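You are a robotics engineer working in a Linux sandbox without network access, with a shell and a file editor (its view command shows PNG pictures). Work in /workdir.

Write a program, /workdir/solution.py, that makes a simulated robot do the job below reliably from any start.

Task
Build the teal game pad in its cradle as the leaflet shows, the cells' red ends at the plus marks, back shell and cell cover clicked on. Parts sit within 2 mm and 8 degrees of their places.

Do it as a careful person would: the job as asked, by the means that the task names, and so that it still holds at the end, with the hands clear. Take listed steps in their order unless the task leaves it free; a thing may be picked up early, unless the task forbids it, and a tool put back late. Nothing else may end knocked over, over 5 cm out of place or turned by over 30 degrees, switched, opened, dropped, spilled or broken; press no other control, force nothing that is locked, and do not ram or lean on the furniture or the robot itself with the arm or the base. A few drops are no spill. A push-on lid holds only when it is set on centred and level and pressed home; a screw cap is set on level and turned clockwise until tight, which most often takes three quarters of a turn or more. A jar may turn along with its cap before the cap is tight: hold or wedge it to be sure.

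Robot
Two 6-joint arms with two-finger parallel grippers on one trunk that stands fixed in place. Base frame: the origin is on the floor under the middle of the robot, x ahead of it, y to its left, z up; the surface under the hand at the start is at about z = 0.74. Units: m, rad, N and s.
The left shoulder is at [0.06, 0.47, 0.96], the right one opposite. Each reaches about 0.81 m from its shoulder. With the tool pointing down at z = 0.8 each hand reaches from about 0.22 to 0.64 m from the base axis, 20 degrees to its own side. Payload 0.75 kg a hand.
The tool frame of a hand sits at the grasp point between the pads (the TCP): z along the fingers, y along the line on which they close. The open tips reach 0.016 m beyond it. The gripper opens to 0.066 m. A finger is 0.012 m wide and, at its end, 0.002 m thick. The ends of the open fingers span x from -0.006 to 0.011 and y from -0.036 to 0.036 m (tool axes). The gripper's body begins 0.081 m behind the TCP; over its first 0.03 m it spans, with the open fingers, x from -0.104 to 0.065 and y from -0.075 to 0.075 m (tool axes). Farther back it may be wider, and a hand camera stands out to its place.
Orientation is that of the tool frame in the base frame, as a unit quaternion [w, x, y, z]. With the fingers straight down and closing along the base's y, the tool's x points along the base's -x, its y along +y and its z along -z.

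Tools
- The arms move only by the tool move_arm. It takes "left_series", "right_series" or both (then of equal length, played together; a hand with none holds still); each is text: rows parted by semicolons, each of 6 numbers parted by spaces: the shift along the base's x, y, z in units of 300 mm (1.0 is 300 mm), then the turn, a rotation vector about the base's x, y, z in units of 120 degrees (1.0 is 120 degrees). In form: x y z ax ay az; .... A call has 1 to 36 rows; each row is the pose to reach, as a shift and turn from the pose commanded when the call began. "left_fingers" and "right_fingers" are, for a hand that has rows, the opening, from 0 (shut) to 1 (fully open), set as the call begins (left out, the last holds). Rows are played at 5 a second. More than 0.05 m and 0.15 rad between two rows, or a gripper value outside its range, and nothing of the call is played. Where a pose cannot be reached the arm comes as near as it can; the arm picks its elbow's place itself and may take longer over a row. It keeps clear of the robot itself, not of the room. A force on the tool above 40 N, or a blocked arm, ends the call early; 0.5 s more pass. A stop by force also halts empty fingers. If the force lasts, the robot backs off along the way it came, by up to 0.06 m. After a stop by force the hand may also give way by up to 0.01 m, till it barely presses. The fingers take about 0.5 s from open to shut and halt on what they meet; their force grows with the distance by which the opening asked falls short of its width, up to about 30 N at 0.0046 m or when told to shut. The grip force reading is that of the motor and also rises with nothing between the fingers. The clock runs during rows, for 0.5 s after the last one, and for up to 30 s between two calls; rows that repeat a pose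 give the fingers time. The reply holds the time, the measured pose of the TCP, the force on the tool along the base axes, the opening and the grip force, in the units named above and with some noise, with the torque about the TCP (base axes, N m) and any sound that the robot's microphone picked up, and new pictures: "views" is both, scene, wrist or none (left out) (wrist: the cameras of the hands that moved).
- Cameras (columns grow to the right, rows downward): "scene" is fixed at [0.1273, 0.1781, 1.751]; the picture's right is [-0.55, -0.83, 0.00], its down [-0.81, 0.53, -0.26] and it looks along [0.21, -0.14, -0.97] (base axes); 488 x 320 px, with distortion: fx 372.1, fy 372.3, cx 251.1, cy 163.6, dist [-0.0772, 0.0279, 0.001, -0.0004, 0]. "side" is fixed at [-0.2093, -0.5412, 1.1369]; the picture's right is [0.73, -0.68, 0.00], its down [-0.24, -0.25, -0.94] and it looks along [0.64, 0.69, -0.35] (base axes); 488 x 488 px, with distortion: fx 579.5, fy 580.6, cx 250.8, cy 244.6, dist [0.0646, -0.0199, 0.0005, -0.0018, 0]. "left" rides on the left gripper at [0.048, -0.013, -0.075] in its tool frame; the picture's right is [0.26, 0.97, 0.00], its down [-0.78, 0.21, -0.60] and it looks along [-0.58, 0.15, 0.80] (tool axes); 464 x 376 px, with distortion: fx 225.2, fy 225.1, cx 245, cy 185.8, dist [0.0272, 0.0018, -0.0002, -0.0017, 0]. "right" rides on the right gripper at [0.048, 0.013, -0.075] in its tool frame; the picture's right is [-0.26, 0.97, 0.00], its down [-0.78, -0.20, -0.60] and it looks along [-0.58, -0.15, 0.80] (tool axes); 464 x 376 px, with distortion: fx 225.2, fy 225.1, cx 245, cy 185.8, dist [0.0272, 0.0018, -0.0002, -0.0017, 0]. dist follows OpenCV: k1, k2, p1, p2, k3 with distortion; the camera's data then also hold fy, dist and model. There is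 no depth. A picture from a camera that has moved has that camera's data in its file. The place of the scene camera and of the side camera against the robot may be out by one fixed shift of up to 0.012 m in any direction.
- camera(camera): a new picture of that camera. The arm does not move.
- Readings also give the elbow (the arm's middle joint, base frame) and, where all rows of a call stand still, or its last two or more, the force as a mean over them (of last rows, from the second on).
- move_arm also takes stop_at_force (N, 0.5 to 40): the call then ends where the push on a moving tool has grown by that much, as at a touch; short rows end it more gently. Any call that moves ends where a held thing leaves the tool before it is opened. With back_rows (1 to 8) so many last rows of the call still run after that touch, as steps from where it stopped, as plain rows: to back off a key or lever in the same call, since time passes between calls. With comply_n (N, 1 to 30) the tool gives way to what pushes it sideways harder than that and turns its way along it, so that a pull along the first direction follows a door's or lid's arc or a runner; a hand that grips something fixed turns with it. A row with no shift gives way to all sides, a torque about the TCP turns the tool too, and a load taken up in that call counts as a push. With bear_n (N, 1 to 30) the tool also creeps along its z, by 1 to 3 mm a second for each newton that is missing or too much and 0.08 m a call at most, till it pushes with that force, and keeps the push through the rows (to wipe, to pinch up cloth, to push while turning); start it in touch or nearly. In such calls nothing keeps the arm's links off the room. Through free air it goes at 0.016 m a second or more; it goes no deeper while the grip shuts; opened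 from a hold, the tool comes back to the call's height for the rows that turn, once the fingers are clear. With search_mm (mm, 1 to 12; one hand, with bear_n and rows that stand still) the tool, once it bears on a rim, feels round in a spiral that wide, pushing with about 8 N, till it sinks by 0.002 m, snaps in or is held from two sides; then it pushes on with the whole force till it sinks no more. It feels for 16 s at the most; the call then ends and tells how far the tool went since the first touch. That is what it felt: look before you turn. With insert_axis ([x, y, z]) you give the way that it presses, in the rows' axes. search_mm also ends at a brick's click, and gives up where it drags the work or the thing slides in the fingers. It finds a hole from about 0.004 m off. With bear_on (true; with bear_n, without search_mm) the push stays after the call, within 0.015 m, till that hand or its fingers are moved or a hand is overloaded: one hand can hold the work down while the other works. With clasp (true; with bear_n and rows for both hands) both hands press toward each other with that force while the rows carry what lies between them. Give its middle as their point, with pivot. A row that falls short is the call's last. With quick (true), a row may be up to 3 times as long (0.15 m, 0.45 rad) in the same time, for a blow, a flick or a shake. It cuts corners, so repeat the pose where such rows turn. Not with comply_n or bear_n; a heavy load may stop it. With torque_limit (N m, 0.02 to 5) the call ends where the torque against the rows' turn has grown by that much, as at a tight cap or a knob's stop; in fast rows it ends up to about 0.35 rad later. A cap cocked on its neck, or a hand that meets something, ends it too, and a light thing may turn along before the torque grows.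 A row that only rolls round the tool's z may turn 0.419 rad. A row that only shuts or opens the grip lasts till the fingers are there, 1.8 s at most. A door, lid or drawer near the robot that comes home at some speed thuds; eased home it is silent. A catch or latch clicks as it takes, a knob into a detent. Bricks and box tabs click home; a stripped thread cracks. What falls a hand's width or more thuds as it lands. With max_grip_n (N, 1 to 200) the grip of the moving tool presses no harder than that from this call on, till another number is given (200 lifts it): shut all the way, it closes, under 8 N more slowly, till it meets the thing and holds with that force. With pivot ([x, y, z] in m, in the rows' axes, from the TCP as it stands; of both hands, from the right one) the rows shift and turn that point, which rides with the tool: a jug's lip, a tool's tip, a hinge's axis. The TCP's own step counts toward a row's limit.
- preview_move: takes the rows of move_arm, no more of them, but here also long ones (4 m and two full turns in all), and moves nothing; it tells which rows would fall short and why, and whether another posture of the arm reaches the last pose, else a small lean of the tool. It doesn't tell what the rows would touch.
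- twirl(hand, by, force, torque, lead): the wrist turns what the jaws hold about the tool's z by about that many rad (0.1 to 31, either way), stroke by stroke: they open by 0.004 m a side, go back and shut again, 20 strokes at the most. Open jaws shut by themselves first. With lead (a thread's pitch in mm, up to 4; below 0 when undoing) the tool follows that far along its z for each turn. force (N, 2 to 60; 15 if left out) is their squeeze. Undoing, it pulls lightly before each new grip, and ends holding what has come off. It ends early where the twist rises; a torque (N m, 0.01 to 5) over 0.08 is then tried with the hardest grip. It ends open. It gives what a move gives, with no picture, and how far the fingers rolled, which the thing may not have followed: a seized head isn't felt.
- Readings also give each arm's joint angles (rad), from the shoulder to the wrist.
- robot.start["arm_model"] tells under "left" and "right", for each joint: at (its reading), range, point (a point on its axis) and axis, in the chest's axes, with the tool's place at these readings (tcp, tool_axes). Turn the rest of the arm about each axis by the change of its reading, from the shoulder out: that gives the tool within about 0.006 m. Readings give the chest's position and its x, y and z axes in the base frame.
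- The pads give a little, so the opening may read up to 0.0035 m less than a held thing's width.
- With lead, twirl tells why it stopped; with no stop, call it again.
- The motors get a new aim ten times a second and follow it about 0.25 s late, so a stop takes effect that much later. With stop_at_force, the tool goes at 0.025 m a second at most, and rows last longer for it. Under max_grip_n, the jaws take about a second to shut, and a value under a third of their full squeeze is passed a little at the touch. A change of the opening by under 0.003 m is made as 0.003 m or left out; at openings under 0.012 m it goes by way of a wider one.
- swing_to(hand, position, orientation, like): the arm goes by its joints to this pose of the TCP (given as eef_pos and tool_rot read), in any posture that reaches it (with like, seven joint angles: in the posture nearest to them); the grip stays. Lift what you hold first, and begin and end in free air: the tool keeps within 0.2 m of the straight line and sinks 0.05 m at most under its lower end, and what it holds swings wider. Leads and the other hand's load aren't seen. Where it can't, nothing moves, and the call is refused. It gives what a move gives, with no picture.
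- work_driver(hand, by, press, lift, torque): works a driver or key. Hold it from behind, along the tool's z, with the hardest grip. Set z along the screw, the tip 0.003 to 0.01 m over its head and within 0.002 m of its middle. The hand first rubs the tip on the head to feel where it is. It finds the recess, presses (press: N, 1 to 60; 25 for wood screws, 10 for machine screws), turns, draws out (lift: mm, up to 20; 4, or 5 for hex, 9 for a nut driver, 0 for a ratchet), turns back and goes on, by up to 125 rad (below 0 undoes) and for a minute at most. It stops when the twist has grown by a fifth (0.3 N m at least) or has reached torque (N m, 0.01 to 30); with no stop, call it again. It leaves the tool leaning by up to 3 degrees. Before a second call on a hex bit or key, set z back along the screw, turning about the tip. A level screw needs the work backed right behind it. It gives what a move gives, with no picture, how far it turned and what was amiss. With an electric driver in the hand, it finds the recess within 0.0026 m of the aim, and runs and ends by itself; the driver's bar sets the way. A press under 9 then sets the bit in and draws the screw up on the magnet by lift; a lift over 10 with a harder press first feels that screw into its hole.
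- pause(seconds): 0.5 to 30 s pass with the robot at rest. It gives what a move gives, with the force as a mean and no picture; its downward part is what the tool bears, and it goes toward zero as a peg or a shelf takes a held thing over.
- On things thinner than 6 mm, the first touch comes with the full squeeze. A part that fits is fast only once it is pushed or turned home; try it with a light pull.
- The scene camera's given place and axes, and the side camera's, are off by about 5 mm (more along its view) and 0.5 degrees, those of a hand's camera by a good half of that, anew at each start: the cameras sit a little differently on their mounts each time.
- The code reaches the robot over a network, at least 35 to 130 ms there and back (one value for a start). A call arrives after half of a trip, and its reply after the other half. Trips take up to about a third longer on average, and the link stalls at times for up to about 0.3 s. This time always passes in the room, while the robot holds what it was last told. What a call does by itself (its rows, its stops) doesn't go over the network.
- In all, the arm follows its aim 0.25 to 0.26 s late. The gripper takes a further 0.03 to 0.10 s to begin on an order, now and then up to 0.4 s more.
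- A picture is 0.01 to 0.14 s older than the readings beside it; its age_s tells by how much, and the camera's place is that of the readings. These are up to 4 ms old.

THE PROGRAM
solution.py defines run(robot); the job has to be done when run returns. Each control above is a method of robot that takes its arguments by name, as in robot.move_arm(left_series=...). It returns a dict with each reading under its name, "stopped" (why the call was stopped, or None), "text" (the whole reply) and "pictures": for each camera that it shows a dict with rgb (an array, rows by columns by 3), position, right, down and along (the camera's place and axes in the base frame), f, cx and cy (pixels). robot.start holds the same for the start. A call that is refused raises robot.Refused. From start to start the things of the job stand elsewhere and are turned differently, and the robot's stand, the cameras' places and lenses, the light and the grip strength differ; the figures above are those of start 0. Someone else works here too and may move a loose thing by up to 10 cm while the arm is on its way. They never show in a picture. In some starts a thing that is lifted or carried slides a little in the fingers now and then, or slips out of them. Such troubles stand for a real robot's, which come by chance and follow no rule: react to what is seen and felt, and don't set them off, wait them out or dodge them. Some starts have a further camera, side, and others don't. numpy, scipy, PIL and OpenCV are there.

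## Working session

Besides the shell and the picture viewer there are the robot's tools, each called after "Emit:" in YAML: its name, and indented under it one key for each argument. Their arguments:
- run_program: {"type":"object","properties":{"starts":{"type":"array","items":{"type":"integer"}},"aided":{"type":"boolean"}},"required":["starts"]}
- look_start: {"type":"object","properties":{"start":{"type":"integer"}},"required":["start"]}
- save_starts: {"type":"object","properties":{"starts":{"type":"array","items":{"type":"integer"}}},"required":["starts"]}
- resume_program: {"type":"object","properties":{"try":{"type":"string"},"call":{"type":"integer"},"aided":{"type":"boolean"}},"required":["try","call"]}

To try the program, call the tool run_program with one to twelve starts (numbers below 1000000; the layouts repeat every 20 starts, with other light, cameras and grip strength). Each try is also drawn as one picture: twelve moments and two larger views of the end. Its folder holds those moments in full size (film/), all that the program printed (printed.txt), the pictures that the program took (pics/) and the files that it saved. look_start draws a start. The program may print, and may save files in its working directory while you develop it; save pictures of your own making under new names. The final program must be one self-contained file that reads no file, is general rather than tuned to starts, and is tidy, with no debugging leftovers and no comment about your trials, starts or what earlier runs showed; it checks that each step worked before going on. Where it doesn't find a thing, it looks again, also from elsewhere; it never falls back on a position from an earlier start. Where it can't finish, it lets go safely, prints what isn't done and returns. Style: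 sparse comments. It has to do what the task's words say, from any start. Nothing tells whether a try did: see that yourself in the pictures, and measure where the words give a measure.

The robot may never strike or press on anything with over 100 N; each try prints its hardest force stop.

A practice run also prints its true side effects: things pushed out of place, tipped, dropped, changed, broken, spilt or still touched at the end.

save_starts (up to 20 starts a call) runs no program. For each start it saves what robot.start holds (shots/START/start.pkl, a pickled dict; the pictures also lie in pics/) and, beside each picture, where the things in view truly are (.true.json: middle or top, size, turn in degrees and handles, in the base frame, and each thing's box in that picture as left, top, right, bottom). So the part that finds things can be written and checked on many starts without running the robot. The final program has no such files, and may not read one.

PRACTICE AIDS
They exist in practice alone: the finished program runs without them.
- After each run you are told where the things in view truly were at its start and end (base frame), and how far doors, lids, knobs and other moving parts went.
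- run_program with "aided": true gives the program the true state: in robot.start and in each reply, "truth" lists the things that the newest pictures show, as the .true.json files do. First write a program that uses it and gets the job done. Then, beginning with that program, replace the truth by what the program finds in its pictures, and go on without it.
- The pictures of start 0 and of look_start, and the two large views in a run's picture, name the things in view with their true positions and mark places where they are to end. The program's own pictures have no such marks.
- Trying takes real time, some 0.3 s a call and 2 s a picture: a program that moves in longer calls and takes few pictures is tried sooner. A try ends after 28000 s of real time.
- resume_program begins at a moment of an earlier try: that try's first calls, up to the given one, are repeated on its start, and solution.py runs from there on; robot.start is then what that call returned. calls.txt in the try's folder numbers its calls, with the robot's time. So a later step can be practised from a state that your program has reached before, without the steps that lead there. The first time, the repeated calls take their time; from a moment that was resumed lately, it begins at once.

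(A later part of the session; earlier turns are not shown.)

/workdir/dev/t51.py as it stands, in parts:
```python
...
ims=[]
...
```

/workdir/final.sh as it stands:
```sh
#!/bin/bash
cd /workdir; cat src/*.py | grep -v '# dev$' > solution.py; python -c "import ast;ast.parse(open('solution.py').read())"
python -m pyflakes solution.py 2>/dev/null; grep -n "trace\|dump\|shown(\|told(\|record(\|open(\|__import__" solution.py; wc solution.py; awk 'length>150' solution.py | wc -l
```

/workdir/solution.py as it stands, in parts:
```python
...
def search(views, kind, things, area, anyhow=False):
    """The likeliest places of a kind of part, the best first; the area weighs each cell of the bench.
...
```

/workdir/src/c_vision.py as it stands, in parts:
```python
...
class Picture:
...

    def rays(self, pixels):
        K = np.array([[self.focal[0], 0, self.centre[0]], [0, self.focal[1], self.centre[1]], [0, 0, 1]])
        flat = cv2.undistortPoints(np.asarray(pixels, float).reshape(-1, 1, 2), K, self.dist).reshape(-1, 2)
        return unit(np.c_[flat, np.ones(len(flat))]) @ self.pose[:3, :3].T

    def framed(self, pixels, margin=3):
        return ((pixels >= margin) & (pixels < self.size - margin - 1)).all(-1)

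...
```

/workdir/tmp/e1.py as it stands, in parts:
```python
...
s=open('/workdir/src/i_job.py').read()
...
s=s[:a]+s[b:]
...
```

```bash
cd /workdir && grep -n "rays" src/*.py; python - <<'E'
p='src/c_vision.py'; s=open(p).read()
a=s.index("    def rays(self, pixels):"); b=s.index("    def framed(")
import re
others=[f for f in __import__('glob').glob('src/*.py') if re.search(r'\.rays\b',open(f).read())]
print(others)
if not others: open(p,'w').write(s[:a]+s[b:])
E
./final.sh; python -c "
import importlib.util,sys
sp=importlib.util.spec_from_file_location('s','solution.py');m=importlib.util.module_from_spec(sp);sys.modules['s']=m;sp.loader.exec_module(m);print('ok',m.run)"; cat src/i_job.py | grep -v '# dev$' | sed -n 340,680p
```

```text
src/c_vision.py:52:    def rays(self, pixels):
src/g_planning.py:181:    rays = tools[:, :3, :3] @ unit([-0.4, -0.1 * arm.sign, 0.92])
src/g_planning.py:182:    tools[:, :3, 3] = target - distance * rays - tools[:, :3, :3] @ arm.mount[:3, 3]
src/g_planning.py:184:    tools[:, :3, 3] -= rays * (low / np.maximum(-rays[:, 2], 0.3))[:, None]
src/g_planning.py:185:    cost = strain(arm, tools) + (angle(rays, ray) / 16) ** 2 + low / 60
[]
130:        self._trace()
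154:    def _trace(self):
  2175  13806 110331 solution.py
0
ok <function run at 0x7f994f51bc40>
                if self.in_shell(target):
                    views[-1].pose = self.surveyed @ self.locate(views[-1], FRONT)[1]
            self.move_shell(self.surveyed)
            balance(views, self.mat)
            area = search_area(self.mat, [thing for thing in self.things if thing.local is None])
            area *= np.linalg.norm(BENCH - near[:2], axis=2) < radius
            finds = [find for rival in rivals for anyhow in (False, True) for find in search(views, rival, self.things, area, anyhow)]
            finds = [find for find in assign(finds, self.things, needed) if find.thing.kind is kind]
            if finds and finds[0].score > max({60: 0.43, 170: 0.46, 999: 0.3}[radius] - 0.015 * tries, 0.27):
                finds[0].thing.sure = radius < 999 or finds[0].score > 0.5
                self.things.append(finds[0].thing)
                return finds[0].thing
        raise Setback(f'no {kind.name} is to be seen')

    def free_spots(self, thing):
        """Spots of bare mat with room for the thing and the fingers, each nearest to a handy place."""
        taken = cv2.blur(self.bare, (5, 5)) < 0.35
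        taken |= (abs(BENCH - self.mat) > MAT / 2).any(2)
        for other in self.things:
            if other is not thing:
                taken |= footprint(other, 0)
        room = PITCH * cv2.distanceTransform((~taken).astype(np.uint8), cv2.DIST_L2, 5)
        spots = BENCH[room >= min(thing.kind.shape.radius + 18, 0.9 * room.max())]
        return [spots[np.linalg.norm(spots - handy, axis=1).argmin()] for handy in ((310, 0), (350, 150), (350, -150), (450, 260), (450, -260))]

    # ------------------------------------------------------------ handling

    def room(self, thing, tool, width):
        """The opening for which the fingers have room beside the thing."""
        return width + Relief([other for other in self.things if other is not thing], thing.middle).stroke(tool, width)

    def pick(self, plan):
        arm, thing, kind = plan.arm, plan.thing, plan.thing.kind
        self.use(arm)
        known = thing.pose = plan.pick @ inverse(plan.grasp)
        thing.local = None
        prior = looseness(kind, known, 8, *((2, 3) if kind is BOARD else (0.5, 0.5)), 8)
        top = carry(known, kind.shape.corners)[:, 2].max() - carry(plan.pick, TIP)[2]

        def look(radius):
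            seen = self.sight(arm.picture, thing, prior, radius, known)
            if seen.support > kind.clarity and seen.count > 25:
                thing.pose = seen.pose
            elif radius > 2:
                self.forget(thing)
                raise Setback(f'the {kind.name} is not where it was')
            return both(arm.tool[:3, :3]).T @ difference(thing.pose @ plan.grasp, arm.tool)

        opening = plan.width + 5 if kind is CROSS else self.room(thing, plan.pick, plan.width)
        arm.travel(lifted(plan.pick, top + 28), look=True, opening=opening + 3, max_grip_n=kind.squeeze)
        look(10)
        if (np.linalg.norm(difference(thing.pose, known).reshape(2, 3), axis=1) > (7, 0.17)).any():
            return False
        for attempt in range(4):
            if attempt:
                arm.go(lifted(arm.tool, top + 14), 3, look=True)
                look(2)
            for height in (top + 8, top + 2.5, 0):
                arm.go(lifted(thing.pose @ plan.grasp, height), 4 if height > top + 5 else 1.5, free=height > 0, look=True, opening=opening)
                miss = look(2 * (height > top + 5))
            if (abs(miss[:3]) < np.array([1.2 + kind.shape.radius / 40, 2, 1.1]) * (1 + attempt / 4)).all():
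                break
        with contextlib.suppress(Setback):
            arm.stay(6, opening=0)
        width = plan.width if plan.seats else min(kind.grasps[1], key=lambda width: abs(width - 1.3 - arm.gap))
        if arm.astray or not arm.holds(width) or abs(miss[2]) > 3:
            self.forget(thing)
            self.let_go(arm, max(arm.gap + 6, opening))
            raise Setback(f'the grip on the {kind.name} failed')
        arm.load, arm.hold = thing, nudged(inverse(plan.grasp), miss * (1, 0, 1, 0, 1, 0))
        self.grasp, self.width = plan.grasp, width
        if kind not in (BOARD, SQUARE, NARROW):
            self.bare[footprint(thing, 12)] = 1
        arm.go(lifted(arm.tool, 20), 6, look=True)
        self.watch_load(arm, 1)
        return True

    def let_go(self, arm, opening):
        arm.relax()
        arm.stay(4, opening=opening)
        if arm.gap < arm.opening - 1:
            arm.stay(3, opening=min(arm.opening - 3, arm.gap - 1))
        arm.load = None
        arm.go(lifted(arm.tool, 30), 5, free=False, look=True)

    def put_down(self, arm, goal):
        thing = arm.load
        arm.travel(lifted(goal @ inverse(arm.hold), 15), look=True)
        self.watch_load(arm)
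        arm.go(lifted(goal @ inverse(arm.hold), 5), 2.5)
        arm.go(lifted(goal @ inverse(arm.hold), -1), 1.5, rest=2, free=False)
        thing.pose = shifted(goal, (arm.tool @ arm.hold - goal)[:3, 3] * (1, 1, 0))
        self.let_go(arm, self.room(thing, arm.tool, max(self.width, arm.gap)))

    def set_aside(self, arm):
        kind, spots = arm.load.kind, self.free_spots(arm.load)
        rests = np.vstack([rest @ kind.symmetries[:1 if rest[2, 2] > 0.99 else None] for rest in kind.rests])
        goals = np.vstack([turned(Z, yaw, (*spot, TABLE)) @ rests for spot in spots for yaw in range(0, 360, 15)])
        tools = goals @ inverse(arm.hold)
        cost = np.minimum(strain(arm, tools) + strain(arm, lifted(tools, 65)), 99) + 10 * tools[:, 2, 2]
        cost += np.tile([kind.tumble(rest) / 12 for rest in rests], len(goals) // len(rests))
        cost += 200 * (carry_all(tools, HAND_CORNERS)[..., 2].min(1) < TABLE - 2)
        for share in np.array_split(np.arange(len(goals)), len(spots)):
            cost[share] += Relief([thing for thing in self.things if thing is not arm.load], goals[share[0], :3, 3]).clash(kind.shape, goals[share])
        self.put_down(arm, goals[cost.argmin()])

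    def press(self, thing, newtons, whim):
        """Presses straight down on the middle of a part with the fingertips."""
        kind, anyhow = thing.kind, range(0, 360, 15)
        top = np.r_[thing.middle[:2], carry(thing.pose, kind.shape.corners)[:, 2].max() + 2.5]
        yaws, opening = {BACK: ((90, 270), FULL_GAP), CELL: ((0, 180), 4), COVER: (anyhow, 28), SQUARE: (anyhow, 16),
                         NARROW: ((90, 270), 16), SHOULDER: ((90, 270), 4)}.get(kind, (anyhow, 3))
        tools = np.array([aimed(top, heading(self.front.pose) + yaw, lean) @ turned(X, side) @ pose(-TIP)
                          for yaw in yaws for lean in range(-40, 41, 4) for side in ((-20, -10, 0, 10, 20) if opening < 5 else (0,))])
        costs = np.array([strain(arm, lifted(tools, -20)) + strain(arm, lifted(tools, 40)) + 30 * tools[:, 2, 2]
                          + (arm is not self.busy) for arm in self.arms])
        which, k = np.unravel_index((costs + whim * CHANCE.random(costs.shape)).argmin(), costs.shape)
        arm, local = self.arms[which], inverse(self.front.pose) @ tools[k]
        dip = top[2] - carry(tools[k], on_fingers(finger_section(TIP[2]), opening))[..., 2].min()
        self.use(arm)
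        arm.travel(lifted(tools[k], dip + 25), look=True, opening=opening)
        self.watch_base(arm, {CELL: BOARD, BACK: BACK, COVER: BACK}.get(kind, FRONT), 4)
        for height in (10, 4, -1.5):
            arm.go(lifted(self.front.pose @ local, height + dip * (kind is not CELL)), 1.5 + height / 4 * (height > 0), free=height > 0)
        with contextlib.suppress(Setback):
            arm.push(newtons)
        arm.travel(lifted(tools[k], dip + 30), look=True)

    def locate(self, view, base):
        """The view with its camera's pose in the shell's frame, as the base in the picture tells it."""
        self.watch_base(view.arm, base, 4)
        return view, inverse(self.front.pose) @ view.pose

    def misfit(self, thing, step, cameras):
        """Measures a part in the views; tells how far it is off its pose, in units of what may pass."""
        kind, others = thing.kind, screens(self.things, thing)
        for view, camera in cameras.items():
            view.pose = self.front.pose @ camera
        balance(list(cameras), self.mat)
        views = list(cameras) if len(cameras) <= 5 else ranked(list(cameras), thing.middle, kind.shape.radius, others)[:5]
        find = max((examine(views, kind, lifted(thing.pose, rise * step.stroke), others, 3, 5) for rise in (0, 0.5, 1)), key=lambda find: find.score)
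        if kind in SMALL_KEYS:
            upside_down = examine(views, kind, lifted(end_for_end(thing), -1.5), others, 3, 5)
            if upside_down.score * upside_down.evidence > 1.33 * find.score * find.evidence:
                find = upside_down
        error = both(self.front.pose[:3, :3]).T @ difference(*(T @ pose(kind.shape.middle) for T in (find.thing.pose, thing.pose)))
        return find, error / step.margins

    def inspect(self, thing, step, seat):
        """Looks at a part in its seat from several sides and returns its misfit."""
        thing.pose, thing.local, thing.sure = self.front.pose @ seat, seat, False
        cameras = dict([self.locate(self.busy.picture, step.base)])
        for pair in (CHECK_VIEWS[:2], CHECK_VIEWS[2:]):
            cameras.update(self.locate(self.view_of(thing.middle, 125, slanted(*look)), step.base) for look in pair)
            find, error = self.misfit(thing, step, cameras)
            if find.score > 0.5 and (np.delete(abs(error), [2] * (step.fit == 'snap')) < 0.75).all():
                break
        if find.score < thing.least:
            self.forget(thing)
            raise Setback(f'the {thing.kind.name} is not in its seat')
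        thing.pose, thing.local, thing.sure = find.thing.pose, inverse(self.front.pose) @ find.thing.pose, True
        return error

    def review(self, kinds):
        """Makes sure that the seated parts of these kinds are still in place, before another one hides them."""
        cameras = dict(self.locate(self.view_of(carry(self.front.pose, (x, 5, 0)), 135, slanted(*look)), FRONT)
                       for x in (-45, 45) for look in CHECK_VIEWS)
        for thing in [thing for thing in self.things if thing.step and thing.kind in kinds]:
            find, error = self.misfit(thing, thing.step, cameras)
            if find.score < thing.least or (abs(error) > 1.15).any():
                step, thing.step = thing.step, None
                self.view_of(thing.middle, 125)
                self.secure(thing, step, thing.local, self.snaps)

    def secure(self, thing, step, seat, snaps):
        """Checks the part in its seat, and presses it home where it lies true but high, or has not clicked."""
        presses, leeway, proud, askew = {'loose': (1, 0.3, -1, 1.4), 'tight': (3, 0.3, 0, 2.2), 'snap': (3, 0, 2.5, 1.4)}[step.fit]
        for attempt in range(presses + 1):
            if step.fit == 'snap' and self.snaps > snaps:
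                break
            error = self.inspect(thing, step, seat)
            if (abs(error) < 1 + leeway * attempt).all() and (step.fit != 'snap' or attempt == presses):
                break
            entered = (error * step.margins)[2] < step.stroke + proud and abs(np.delete(error, 2)).max() < askew
            if entered and attempt < presses and thing.kind is not BOARD:
                self.press(thing, 11 if step.fit == 'loose' else 35, 3 * attempt)
            elif entered and step.fit == 'tight':
                self.flaws.append(f'{thing.kind.name} fully home')
            else:
                raise Setback(f'the {thing.kind.name} does not sit right')
        thing.step, thing.local = step, seat
        self.move_shell(self.front.pose)

    @property
    def snaps(self):
        return sum(arm.snaps for arm in self.arms)

    def place(self, plan, step):
        arm, thing, snaps = plan.arm, plan.thing, self.snaps
        goal = lifted(inverse(self.front.pose) @ plan.put @ inverse(plan.grasp), -step.slack)
        (Hooking if thing.kind is SHOULDER else Insertion)(self, arm, step, goal).run()
        self.let_go(arm, plan.width + 4 if thing.kind is SQUARE else self.room(thing, arm.tool, plan.width))
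        self.secure(thing, step, step.nearest_seat(goal), snaps)

    def plan(self, thing, step, detour, whim):
        goals = np.array([step.goals(self.front.pose, arm) for arm in self.arms])
        return plan_transfer(self.arms, self.things, thing, goals, self.free_spots(thing), detour, whim)

    def relay(self, plan):
        fallen = plan.thing.kind.tumble(plan.pick @ inverse(plan.grasp)) > FALLEN
        self.put_down(plan.arm, plan.put @ inverse(plan.grasp))
        if fallen:
            self.forget(plan.thing)

    def clear_away(self, things):
        """Moves the first of these loose things that can be moved to a free spot."""
        for thing in things:
            plan = self.plan(thing, next(step for step in STEPS if step.kind is thing.kind), -99, 0.5)
            if np.isfinite(plan.cost) and not plan.seats:
                if self.pick(plan):
                    self.relay(plan)
                return

    def fetch(self, step, tries):
        """Looks for a part that is missing; it may lie in its seat, or under the board."""
        try:
            thing = self.seek(step.kind, tries)
        except Setback:
            self.clear_away([thing for thing in self.things if thing.kind is BOARD and not thing.step and thing.middle[2] > TABLE + 10])
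            raise
        seat = step.nearest_seat(inverse(self.front.pose) @ thing.pose)
        if (abs(difference(self.front.pose @ seat, thing.pose)) < (3, 3, step.stroke + 3, 0.3, 0.3, 0.3)).all():
            thing.least = 0.3
            self.secure(thing, step, seat, self.snaps)

    def advance(self, step, tries, setbacks):
        """Takes a part one leg nearer to its seat."""
        loose = [thing for thing in self.things if thing.kind is step.kind and not thing.step]
        if not loose or step.kind in self.last_seen:
            return self.fetch(step, tries)
        loose = [thing for thing in loose if self.in_shell(thing.middle)] or loose
        if step.kind is CROSS and loose[0].sure and loose[0].pose[2, 2] > 0.9:
            self.read_turn(loose[0])
        plan = min((self.plan(thing, step, 3 + setbacks, 0.5 * setbacks) for thing in loose), key=lambda plan: plan.cost + 3 * (not plan.thing.sure))
        if not plan.thing.sure:
            self.forget(plan.thing)
        elif not np.isfinite(plan.cost):
            self.clear_away(obstacles(self.arms, self.things, plan.thing))
            self.forget(plan.thing)
            raise Setback(f'the {step.kind.name} cannot be reached')
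        elif self.pick(plan):
            self.place(plan, step) if plan.seats else self.relay(plan)

    def recover(self):
        """Leaves the working hand empty, with its load put down or noted as lost."""
        arm = self.busy
        arm.stay(6)
        if arm.gap > EMPTY and not arm.opening:
            self.set_aside(arm)
        else:
            arm.load.pose = arm.tool @ arm.hold
            self.forget(arm.load)
            self.let_go(arm, self.width + 4)

    def open_steps(self):
        return [step for step in STEPS if not any(thing.step is step for thing in self.things)]

    def build(self):
        tries, setbacks, reviewed = dict.fromkeys(STEPS, 0), dict.fromkeys(STEPS, 0), set()
        while self.open_steps() and tries[step := self.open_steps()[0]] < 18:
            try:
                if self.busy.load:
                    self.recover()
                if step.hides and step not in reviewed:
                    self.review(step.hides)
                    reviewed.add(step)
                self.advance(step, tries[step], setbacks[step])
            except (Setback, self.robot.Refused) as setback:
                print(f'{step.kind.name}: {setback}')
                setbacks[step] += 1
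            tries[step] += 1

    def finish(self):
        """Lets go and takes the hands clear."""
        for arm in sorted(self.arms, key=lambda arm: arm is not self.busy):
            for _ in range(3):
                with contextlib.suppress(Setback, self.robot.Refused):
                    if arm.load:
                        self.recover()
                    arm.travel(arm.home)
                    break


def run(robot):
    job = Job(robot)
    for _ in range(3):
        try:
            job.survey()
        except (Setback, robot.Refused) as setback:
            print(f'survey: {setback}')
        else:
            job.build()
            break
    job.finish()
    left = [step.kind.name for step in job.open_steps()] + job.flaws
    print('Not done: ' + ', '.join(left) if left else 'The game pad is built.')
```

```bash
cd /workdir && mkdir -p src_037 && cp src/*.py src_037/ && cp solution.py solution_037.py
```

```text
(no output)
```

Emit:
run_program:
  starts: [82,83,84,86,87,88]
  aided: false

```text
start 82: the program ran to its end; ended at 1656 s after 577 calls; force stops 0; side effects: none; picture: runs/037_start82/film.png
truly, at the start (base frame, m): orange round key middle [0.552, -0.323, 0.747], turned -136.0 degrees; purple round key middle [0.533, -0.073, 0.747], turned -88.0 degrees; white round key middle [0.326, -0.286, 0.747], turned -97.0 degrees; pink round key middle [0.293, 0.132, 0.747], turned -153.0 degrees; cross key middle [0.532, -0.217, 0.749], turned -148.0 degrees; menu key middle [0.299, -0.043, 0.747], turned -102.0 degrees; menu key middle [0.52, -0.29, 0.747], turned -23.0 degrees; shoulder key middle [0.449, -0.094, 0.747], turned 24.0 degrees; rumble motor middle [0.399, -0.16, 0.752], turned -1.0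 degrees; shoulder key middle [0.372, 0.147, 0.747], turned -150.0 degrees; rumble motor middle [0.319, -0.084, 0.752], turned 21.0 degrees; square contact pad middle [0.468, 0.304, 0.756], turned -96.0 degrees; square contact pad middle [0.461, 0.238, 0.756], turned -96.0 degrees; narrow contact pad middle [0.456, 0.186, 0.756], turned -6.0 degrees; circuit board middle [0.595, 0.268, 0.751], turned -164.0 degrees; pad cell middle [0.382, 0.19, 0.747], turned -10.0 degrees
truly, at the end (base frame, m): orange round key middle [0.489, 0.088, 0.756], turned 41.0 degrees; purple round key middle [0.474, 0.073, 0.756], turned -43.0 degrees; white round key middle [0.46, 0.088, 0.756], turned 177.0 degrees; pink round key middle [0.474, 0.102, 0.756], turned -7.0 degrees; cross key middle [0.474, 0.002, 0.758], turned 180.0 degrees; menu key middle [0.464, 0.057, 0.757], turned -90.0 degrees; menu key middle [0.464, 0.033, 0.757], turned 90.0 degrees; shoulder key middle [0.506, -0.002, 0.764], turned -90.0 degrees; rumble motor middle [0.474, -0.03, 0.767], turned -91.0 degrees; shoulder key middle [0.506, 0.091, 0.764], turned -90.0 degrees; rumble motor middle [0.474, 0.119, 0.767], turned 21.0 degrees; square contact pad middle [0.474, 0.002, 0.766], turned 91.0 degrees; square contact pad middle [0.474, 0.088, 0.766], turned 90.0 degrees; narrow contact pad middle [0.464, 0.045, 0.766], turned 90.0 degrees; circuit board middle [0.474, 0.045, 0.774], turned -90.0 degrees; pad cell middle [0.48, 0.045, 0.779], turned -90.0 degrees
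The game pad is built.

start 83: the program ran to its end; ended at 3887 s after 1536 calls; force stops 0; side effects: none; picture: runs/037_start83/film.png
truly, at the start (base frame, m): orange round key middle [0.307, -0.041, 0.747], turned 54.0 degrees; purple round key middle [0.563, -0.391, 0.747], turned -120.0 degrees; white round key middle [0.441, -0.432, 0.747], turned 93.0 degrees; pink round key middle [0.335, -0.422, 0.747], turned 143.0 degrees; cross key middle [0.634, -0.31, 0.749], turned 19.0 degrees; menu key middle [0.368, -0.15, 0.747], turned 139.0 degrees; menu key middle [0.497, -0.224, 0.747], turned 158.0 degrees; shoulder key middle [0.295, -0.31, 0.747], turned -25.0 degrees; rumble motor middle [0.468, -0.293, 0.752], turned -35.0 degrees; shoulder key middle [0.56, -0.22, 0.747], turned -50.0 degrees; rumble motor middle [0.402, -0.314, 0.752], turned -65.0 degrees; square contact pad middle [0.475, 0.206, 0.756], turned -77.0 degrees; square contact pad middle [0.49, 0.142, 0.756], turned -77.0 degrees; narrow contact pad middle [0.502, 0.092, 0.756], turned 13.0 degrees; circuit board middle [0.571, 0.25, 0.757], turned -113.0 degrees; pad cell middle [0.358, 0.039, 0.747], turned 22.0 degrees
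truly, at the end (base frame, m): orange round key middle [0.577, -0.015, 0.747], turned 57.0 degrees; purple round key middle [0.559, -0.006, 0.751], turned 152.0 degrees; white round key middle [0.564, 0.011, 0.75], turned -55.0 degrees; pink round key middle [0.584, 0.004, 0.747], turned -33.0 degrees; cross key middle [0.493, -0.037, 0.755], turned 24.0 degrees; menu key middle [0.539, -0.005, 0.75], turned 24.0 degrees; menu key middle [0.519, -0.015, 0.754], turned 21.0 degrees; shoulder key middle [0.505, -0.013, 0.765], turned -93.0 degrees; rumble motor middle [0.478, -0.135, 0.764], turned -111.0 degrees; shoulder key middle [0.56, -0.22, 0.747], turned -50.0 degrees; rumble motor middle [0.594, 0.029, 0.756], turned -135.0 degrees; square contact pad middle [0.475, 0.206, 0.756], turned -77.0 degrees; square contact pad middle [0.49, 0.142, 0.756], turned -77.0 degrees; narrow contact pad middle [0.502, 0.092, 0.756], turned 13.0 degrees; circuit board middle [0.571, 0.25, 0.757], turned -113.0 degrees; pad cell middle [0.358, 0.039, 0.747], turned 22.0 degrees
motor: the motor is not in its seat
motor: the motor does not go in
motor: the motor does not sit right
motor: the motor does not sit right
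motor: the motor does not sit right
shoulder key: the shoulder key does not go in
shoulder key: the shoulder key does not go in
shoulder key: the shoulder key does not go in
shoulder key: the shoulder key does not go in
shoulder key: the shoulder key does not go in
shoulder key: the shoulder key does not go in
shoulder key: the shoulder key does not go in
shoulder key: the shoulder key does not go in
shoulder key: the shoulder key does not go in
shoulder key: the shoulder key does not go in
shoulder key: the shoulder key does not sit right
shoulder key: the shoulder key does not sit right
shoulder key: the shoulder key is not in its seat
shoulder key: the shoulder key does not sit right
shoulder key: the shoulder key does not sit right
shoulder key: the shoulder key does not sit right
shoulder key: the shoulder key slid in the fingers
shoulder key: the shoulder key does not sit right
Not done: shoulder key, shoulder key, square pad, square pad, narrow pad, board, cell, cell, back shell, cover, motor fully home, motor fully home

start 84: the program ran to its end; ended at 1714 s after 603 calls; force stops 0; side effects: none; picture: runs/037_start84/film.png
truly, at the start (base frame, m): orange round key middle [0.564, -0.164, 0.747], turned -51.0 degrees; purple round key middle [0.559, -0.271, 0.747], turned 171.0 degrees; white round key middle [0.629, -0.143, 0.747], turned 128.0 degrees; pink round key middle [0.321, 0.006, 0.747], turned 43.0 degrees; cross key middle [0.465, -0.325, 0.749], turned 62.0 degrees; menu key middle [0.422, -0.245, 0.747], turned -81.0 degrees; menu key middle [0.343, -0.051, 0.747], turned 160.0 degrees; shoulder key middle [0.556, -0.32, 0.747], turned -122.0 degrees; rumble motor middle [0.304, 0.116, 0.752], turned 63.0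 degrees; shoulder key middle [0.333, -0.381, 0.747], turned -12.0 degrees; rumble motor middle [0.409, -0.194, 0.752], turned -79.0 degrees; square contact pad middle [0.52, 0.253, 0.756], turned -85.0 degrees; square contact pad middle [0.526, 0.188, 0.756], turned -85.0 degrees; narrow contact pad middle [0.53, 0.136, 0.756], turned 5.0 degrees; circuit board middle [0.639, 0.218, 0.754], turned 43.0 degrees; pad cell middle [0.369, 0.14, 0.747], turned -103.0 degrees
truly, at the end (base frame, m): orange round key middle [0.49, 0.037, 0.756], turned -8.0 degrees; purple round key middle [0.475, 0.023, 0.756], turned 155.0 degrees; white round key middle [0.46, 0.037, 0.756], turned 137.0 degrees; pink round key middle [0.475, 0.052, 0.756], turned -51.0 degrees; cross key middle [0.475, -0.049, 0.758], turned -90.0 degrees; menu key middle [0.465, -0.017, 0.757], turned 90.0 degrees; menu key middle [0.465, 0.006, 0.757], turned 90.0 degrees; shoulder key middle [0.507, 0.04, 0.764], turned -90.0 degrees; rumble motor middle [0.475, 0.069, 0.767], turned -72.0 degrees; shoulder key middle [0.507, -0.052, 0.764], turned -90.0 degrees; rumble motor middle [0.475, -0.08, 0.767], turned 70.0 degrees; square contact pad middle [0.475, 0.037, 0.766], turned 89.0 degrees; square contact pad middle [0.475, -0.048, 0.766], turned 90.0 degrees; narrow contact pad middle [0.465, -0.005, 0.766], turned -90.0 degrees; circuit board middle [0.475, -0.005, 0.774], turned -90.0 degrees; pad cell middle [0.463, -0.005, 0.778], turned -91.0 degrees
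The game pad is built.

start 86: the program ran to its end; ended at 1785 s after 636 calls; force stops 0; side effects: none; picture: runs/037_start86/film.png
truly, at the start (base frame, m): orange round key middle [0.422, -0.152, 0.747], turned 145.0 degrees; purple round key middle [0.45, 0.078, 0.747], turned -12.0 degrees; white round key middle [0.372, -0.145, 0.747], turned -45.0 degrees; pink round key middle [0.2, 0.021, 0.747], turned 91.0 degrees; cross key middle [0.41, -0.201, 0.749], turned -11.0 degrees; menu key middle [0.226, -0.242, 0.747], turned -143.0 degrees; menu key middle [0.228, -0.325, 0.747], turned -57.0 degrees; shoulder key middle [0.283, -0.037, 0.747], turned -165.0 degrees; rumble motor middle [0.261, -0.221, 0.752], turned 52.0 degrees; shoulder key middle [0.299, -0.285, 0.747], turned -89.0 degrees; rumble motor middle [0.314, -0.181, 0.752], turned -169.0 degrees; square contact pad middle [0.363, 0.267, 0.756], turned -90.0 degrees; square contact pad middle [0.363, 0.201, 0.756], turned -90.0 degrees; narrow contact pad middle [0.363, 0.149, 0.756], turned 0.0 degrees; circuit board middle [0.468, 0.166, 0.757], turned 83.0 degrees; pad cell middle [0.229, 0.068, 0.747], turned -56.0 degrees
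truly, at the end (base frame, m): orange round key middle [0.389, 0.038, 0.756], turned -108.0 degrees; purple round key middle [0.375, 0.024, 0.756], turned -125.0 degrees; white round key middle [0.36, 0.039, 0.756], turned 56.0 degrees; pink round key middle [0.375, 0.053, 0.756], turned -3.0 degrees; cross key middle [0.375, -0.048, 0.758], turned -90.0 degrees; menu key middle [0.364, 0.008, 0.757], turned 90.0 degrees; menu key middle [0.364, -0.017, 0.757], turned 90.0 degrees; shoulder key middle [0.406, 0.041, 0.764], turned -90.0 degrees; rumble motor middle [0.375, -0.079, 0.767], turned -38.0 degrees; shoulder key middle [0.406, -0.051, 0.764], turned -90.0 degrees; rumble motor middle [0.375, 0.07, 0.767], turned 81.0 degrees; square contact pad middle [0.375, -0.048, 0.766], turned 91.0 degrees; square contact pad middle [0.375, 0.039, 0.766], turned -90.0 degrees; narrow contact pad middle [0.365, -0.005, 0.766], turned 90.0 degrees; circuit board middle [0.374, -0.005, 0.774], turned -89.0 degrees; pad cell middle [0.362, -0.005, 0.778], turned -89.0 degrees
orange key: the right arm stopped: stopped in row 33 (right hand): the held thing left the tool; the commanded pose is now the measured one
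orange key: the orange key is not where it was
orange key: the orange key is not where it was
The game pad is built.

start 87: the program ran to its end; ended at 2107 s after 722 calls; force stops 0; side effects: none; picture: runs/037_start87/film.png
truly, at the start (base frame, m): orange round key middle [0.425, -0.179, 0.747], turned 124.0 degrees; purple round key middle [0.388, -0.12, 0.747], turned 11.0 degrees; white round key middle [0.497, -0.165, 0.747], turned -46.0 degrees; pink round key middle [0.301, 0.173, 0.747], turned -2.0 degrees; cross key middle [0.569, -0.207, 0.749], turned 102.0 degrees; menu key middle [0.338, -0.063, 0.747], turned 116.0 degrees; menu key middle [0.503, -0.22, 0.747], turned 148.0 degrees; shoulder key middle [0.465, -0.267, 0.747], turned 88.0 degrees; rumble motor middle [0.274, 0.041, 0.752], turned -6.0 degrees; shoulder key middle [0.315, -0.365, 0.747], turned -139.0 degrees; rumble motor middle [0.33, -0.306, 0.752], turned -114.0 degrees; square contact pad middle [0.481, 0.257, 0.756], turned -102.0 degrees; square contact pad middle [0.467, 0.192, 0.756], turned -102.0 degrees; narrow contact pad middle [0.456, 0.141, 0.756], turned -12.0 degrees; circuit board middle [0.358, 0.111, 0.756], turned 71.0 degrees; pad cell middle [0.36, 0.078, 0.747], turned 163.0 degrees
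truly, at the end (base frame, m): orange round key middle [0.49, 0.038, 0.756], turned -14.0 degrees; purple round key middle [0.475, 0.024, 0.756], turned 137.0 degrees; white round key middle [0.46, 0.039, 0.756], turned -137.0 degrees; pink round key middle [0.475, 0.053, 0.756], turned 126.0 degrees; cross key middle [0.475, -0.047, 0.758], turned 180.0 degrees; menu key middle [0.465, 0.008, 0.757], turned 90.0 degrees; menu key middle [0.465, -0.017, 0.757], turned 90.0 degrees; shoulder key middle [0.506, 0.042, 0.764], turned -90.0 degrees; rumble motor middle [0.475, 0.07, 0.767], turned -155.0 degrees; shoulder key middle [0.506, -0.051, 0.764], turned -90.0 degrees; rumble motor middle [0.474, -0.079, 0.767], turned 37.0 degrees; square contact pad middle [0.475, -0.048, 0.766], turned -180.0 degrees; square contact pad middle [0.474, 0.039, 0.766], turned 0.0 degrees; narrow contact pad middle [0.465, -0.004, 0.766], turned -84.0 degrees; circuit board middle [0.474, -0.005, 0.774], turned -90.0 degrees; pad cell middle [0.462, -0.005, 0.778], turned -90.0 degrees
orange key: the grip on the orange key failed
board: the board slid in the fingers
back shell: the grip on the back shell failed
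back shell: the left arm stopped: out of reach
The game pad is built.

start 88: the program ran to its end; ended at 2291 s after 739 calls; force stops 0; side effects: none; picture: runs/037_start88/film.png
truly, at the start (base frame, m): orange round key middle [0.396, -0.388, 0.747], turned 86.0 degrees; purple round key middle [0.486, -0.298, 0.747], turned 156.0 degrees; white round key middle [0.345, -0.244, 0.747], turned -99.0 degrees; pink round key middle [0.382, -0.192, 0.747], turned -147.0 degrees; cross key middle [0.692, -0.251, 0.749], turned -116.0 degrees; menu key middle [0.49, -0.177, 0.747], turned 172.0 degrees; menu key middle [0.42, -0.237, 0.747], turned -9.0 degrees; shoulder key middle [0.549, -0.195, 0.747], turned 45.0 degrees; rumble motor middle [0.289, -0.185, 0.752], turned 114.0 degrees; shoulder key middle [0.308, -0.092, 0.747], turned 21.0 degrees; rumble motor middle [0.431, -0.195, 0.752], turned 60.0 degrees; square contact pad middle [0.397, 0.225, 0.756], turned -91.0 degrees; square contact pad middle [0.396, 0.159, 0.756], turned -91.0 degrees; narrow contact pad middle [0.394, 0.107, 0.756], turned -1.0 degrees; circuit board middle [0.295, 0.076, 0.754], turned 118.0 degrees; pad cell middle [0.334, 0.012, 0.747], turned 93.0 degrees
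truly, at the end (base frame, m): orange round key middle [0.44, -0.012, 0.756], turned -103.0 degrees; purple round key middle [0.425, -0.027, 0.756], turned -78.0 degrees; white round key middle [0.411, -0.012, 0.756], turned 37.0 degrees; pink round key middle [0.425, 0.002, 0.756], turned 119.0 degrees; cross key middle [0.425, -0.099, 0.758], turned 0.0 degrees; menu key middle [0.415, -0.044, 0.757], turned -90.0 degrees; menu key middle [0.415, -0.067, 0.757], turned -90.0 degrees; shoulder key middle [0.456, -0.101, 0.764], turned -90.0 degrees; rumble motor middle [0.424, -0.13, 0.767], turned -171.0 degrees; shoulder key middle [0.456, -0.009, 0.764], turned -90.0 degrees; rumble motor middle [0.424, 0.02, 0.768], turned 124.0 degrees; square contact pad middle [0.425, -0.012, 0.766], turned 0.0 degrees; square contact pad middle [0.425, -0.099, 0.766], turned 90.0 degrees; narrow contact pad middle [0.415, -0.055, 0.766], turned -90.0 degrees; circuit board middle [0.425, -0.056, 0.774], turned -90.0 degrees; pad cell middle [0.43, -0.056, 0.779], turned -90.0 degrees
motor: the motor is not in its seat
square pad: the purple key is not in its seat
purple key: the purple key is not where it was
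purple key: the purple key is not where it was
purple key: the purple key is not where it was
purple key: the purple key is not where it was
purple key: the purple key is not where it was
purple key: the purple key slid in the fingers
The game pad is built.
```

```bash
cd /workdir && ls runs/037_start83 && cat runs/037_start83/printed.txt | head -40 && ls runs/037_start83/pics | wc -l && ls runs/037_start83/film
```

```text
calls.txt
film
film.png
pics
printed.txt
solution.py
motor: the motor is not in its seat
motor: the motor does not go in
motor: the motor does not sit right
motor: the motor does not sit right
motor: the motor does not sit right
shoulder key: the shoulder key does not go in
shoulder key: the shoulder key does not go in
shoulder key: the shoulder key does not go in
shoulder key: the shoulder key does not go in
shoulder key: the shoulder key does not go in
shoulder key: the shoulder key does not go in
shoulder key: the shoulder key does not go in
shoulder key: the shoulder key does not go in
shoulder key: the shoulder key does not go in
shoulder key: the shoulder key does not go in
shoulder key: the shoulder key does not sit right
shoulder key: the shoulder key does not sit right
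shoulder key: the shoulder key is not in its seat
shoulder key: the shoulder key does not sit right
shoulder key: the shoulder key does not sit right
shoulder key: the shoulder key does not sit right
shoulder key: the shoulder key slid in the fingers
shoulder key: the shoulder key does not sit right
Not done: shoulder key, shoulder key, square pad, square pad, narrow pad, board, cell, cell, back shell, cover, motor fully home, motor fully home
2194
00_0s.png
01_61s.png
02_195s.png
03_323s.png
04_638s.png
05_995s.png
06_1359s.png
07_1678s.png
08_2292s.png
09_2816s.png
10_3652s.png
11_3887s.png
```

View /workdir/runs/037_start83/film.png

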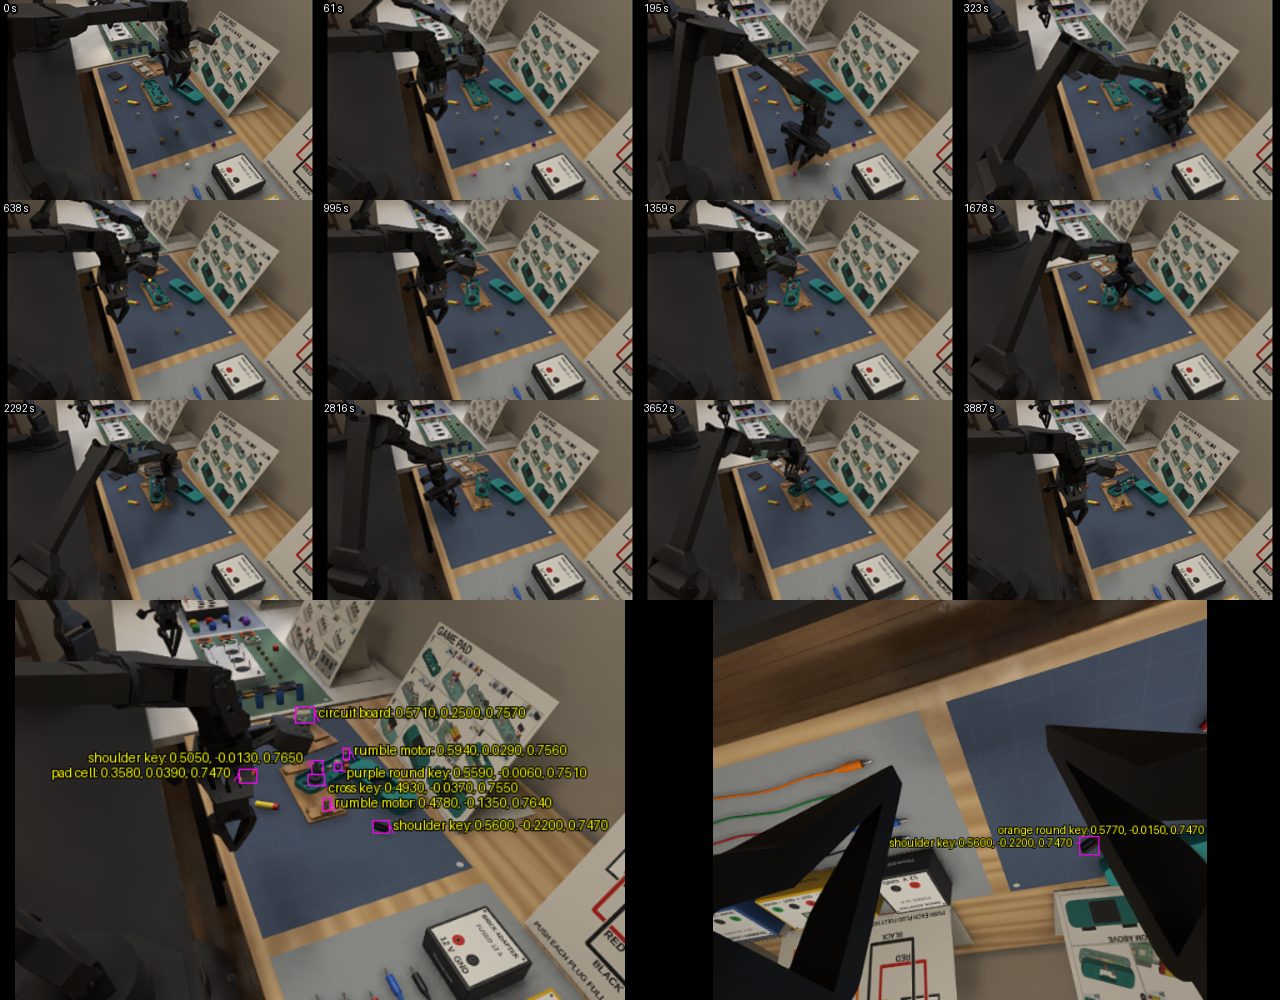

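```bash
cd /workdir && cut -c1-170 runs/037_start83/calls.txt | sed -n 1,3p; awk '{print}' runs/037_start83/calls.txt | cut -c1-140 | sed -n 215,330p; ls runs/037_start83/pics | sed -n 1,10p; cat dev/show.py | head -40
```

```text
1 2.0 s swing_to
2 3.6 s swing_to
3 5.2 s move_arm
215 604.7 s move_arm
216 606.5 s move_arm
217 608.2 s move_arm
218 609.4 s move_arm
219 610.9 s move_arm
220 612.4 s move_arm
221 614.6 s move_arm
222 616.8 s move_arm
223 620.7 s move_arm
224 627.9 s move_arm
225 633.5 s move_arm
226 638.0 s move_arm
227 643.3 s move_arm
228 645.7 s move_arm
229 648.4 s move_arm
230 660.9 s move_arm
231 663.0 s move_arm
232 664.9 s move_arm
233 666.5 s move_arm
234 669.5 s move_arm
235 671.5 s move_arm
236 673.0 s move_arm
237 675.7 s move_arm
238 677.6 s move_arm
239 679.1 s move_arm
240 680.6 s move_arm
241 683.2 s move_arm
242 691.2 s move_arm
243 699.1 s move_arm
244 700.4 s move_arm
245 702.2 s move_arm
246 703.5 s move_arm
247 705.0 s move_arm
248 706.7 s move_arm
249 708.1 s move_arm
250 710.4 s move_arm
251 718.3 s move_arm
252 726.2 s move_arm
253 727.6 s move_arm
254 729.4 s move_arm
255 730.7 s move_arm
256 732.0 s move_arm
257 733.5 s move_arm
258 735.2 s move_arm
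259 737.8 s move_arm
260 745.6 s move_arm
261 753.5 s move_arm
262 754.9 s move_arm
263 756.6 s move_arm
264 758.0 s move_arm
265 759.5 s move_arm
266 761.3 s move_arm
267 763.0 s move_arm
268 765.4 s move_arm
269 773.3 s move_arm
270 781.3 s move_arm
271 782.6 s move_arm
272 784.3 s move_arm
273 785.7 s move_arm
274 787.3 s move_arm
275 789.0 s move_arm
276 790.6 s move_arm
277 792.9 s move_arm
278 800.9 s move_arm
279 808.8 s move_arm
280 810.9 s move_arm
281 815.7 s move_arm
282 817.7 s move_arm
283 819.6 s move_arm
284 820.6 s move_arm
285 822.0 s move_arm
286 824.1 s move_arm
287 830.5 s move_arm
288 834.8 s move_arm
289 836.7 s move_arm
290 838.3 s move_arm
291 841.1 s move_arm
292 843.1 s move_arm
293 844.6 s move_arm
294 851.0 s move_arm
295 852.9 s move_arm
296 854.6 s move_arm
297 856.7 s move_arm
298 860.2 s move_arm
299 861.5 s move_arm
300 863.3 s move_arm
301 864.4 s move_arm
302 865.9 s move_arm
303 867.4 s move_arm
304 869.3 s move_arm
305 872.3 s move_arm
306 873.6 s move_arm
307 875.4 s move_arm
308 876.5 s move_arm
309 877.8 s move_arm
310 879.5 s move_arm
311 881.1 s move_arm
312 884.2 s move_arm
313 892.1 s move_arm
314 900.0 s move_arm
315 902.2 s move_arm
316 910.1 s move_arm
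317 918.0 s move_arm
318 919.2 s move_arm
319 921.0 s move_arm
320 922.4 s move_arm
321 923.6 s move_arm
322 925.1 s move_arm
323 926.5 s move_arm
324 928.8 s move_arm
325 936.6 s move_arm
326 944.5 s move_arm
327 946.6 s move_arm
328 948.4 s move_arm
329 950.1 s move_arm
330 951.9 s move_arm
000_left.json
000_left.png
000_right.json
000_right.png
000_scene.json
000_scene.png
000_side.json
000_side.png
003_right.json
003_right.png
exec(open('/workdir/dev/logs.py').read())
K={k.name:k for k in [*KEYS.values(),MENU,CROSS,MOTOR,SHOULDER,SQUARE,NARROW,BOARD,CELL,BACK,COVER,FRONT]}
def show(run,cs,s=3,half=(70,60),cols=4,full=False,plain=False,only=None,gam=.7,on=False):
    L=readlog(run);ims=[]
    for c in cs:
        S=[l for l in L if l['what']=='sight' and l['call']==c]
        call=[l for l in L if l['what']=='call' and l['call']==c][0]
        if not call['reply'].get('pictures'): continue
        side=S[0]['side'] if S else next(iter(call['reply']['pictures']))
        mount=([l['mount'] for l in L if l['what']=='sight' and l['side']==side]+[dummy_arm(side).mount])[0]
        p=logpic(run,c,side,L,mount,S[0]['camera'] if S else None)
        if only: S=[l for l in S if only in l['kind']]
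        items=[(K[l['kind']].shape,inverse(p.pose)@l['pose']) for l in S]
        tip=p.project(carry(inverse(mount),TIP))-(0,15)
        if on and S: tip=p.pixels(carry(S[0]['pose'],K[S[0]['kind']].shape.middle))
        f=np.vstack([np.linspace(a,b,8) for a,b in zip(finger_section(16.5),np.roll(finger_section(16.5),2,0))])
        items.append(p.project(carry(inverse(mount),on_fingers(f,p.gap).reshape(-1,3))))
        box=None if full else np.r_[tip-half,tip+half]
        ims.append(label(draw(p,[] if plain else items,s,box,gam),f'{c} '+' '.join(f"{l['kind'][:4]}:{l['support']:.2f}" for l in S)))
    tile(ims,cols)
if __name__=='__main__':
    a=sys.argv;o=eval('dict('+(a[3] if len(a)>3 else '')+')');show(a[1],eval(a[2]),**o)
```

```bash
cd /workdir && cat > dev/sheet.py <<'E'
import sys,glob,cv2,numpy as np
run,a,b=sys.argv[1],int(sys.argv[2]),int(sys.argv[3])
o=eval('dict('+(sys.argv[4] if len(sys.argv)>4 else '')+')')
step=o.get('step',1);cols=o.get('cols',5);box=o.get('box');s=o.get('s',0.6)
fs=[f for f in sorted(glob.glob(f'runs/{run}/pics/*.png'),key=lambda f:int(f.split('/')[-1].split('_')[0])) if a<=int(f.split('/')[-1].split('_')[0])<=b]
if 'only' in o: fs=[f for f in fs if int(f.split('/')[-1].split('_')[0]) in o['only']]
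fs=fs[::step];ims=[]
for f in fs:
    im=cv2.imread(f)
    if box: im=im[box[1]:box[3],box[0]:box[2]]
    im=(255*(im/255.)**o.get('gam',0.7)).astype(np.uint8)
    im=cv2.resize(im,None,fx=s,fy=s,interpolation=cv2.INTER_AREA if s<1 else cv2.INTER_CUBIC)
    cv2.putText(im,f.split('/')[-1][:-4],(3,14),0,0.5,(0,255,255),1);ims.append(im)
while len(ims)%cols: ims.append(np.zeros_like(ims[0]))
cv2.imwrite('/workdir/sheet.png',np.vstack([np.hstack(ims[i:i+cols]) for i in range(0,len(ims),cols)]));print(len(fs))
E
python dev/sheet.py 037_start83 195 262 "cols=7,s=0.45"
```

```text
49
```

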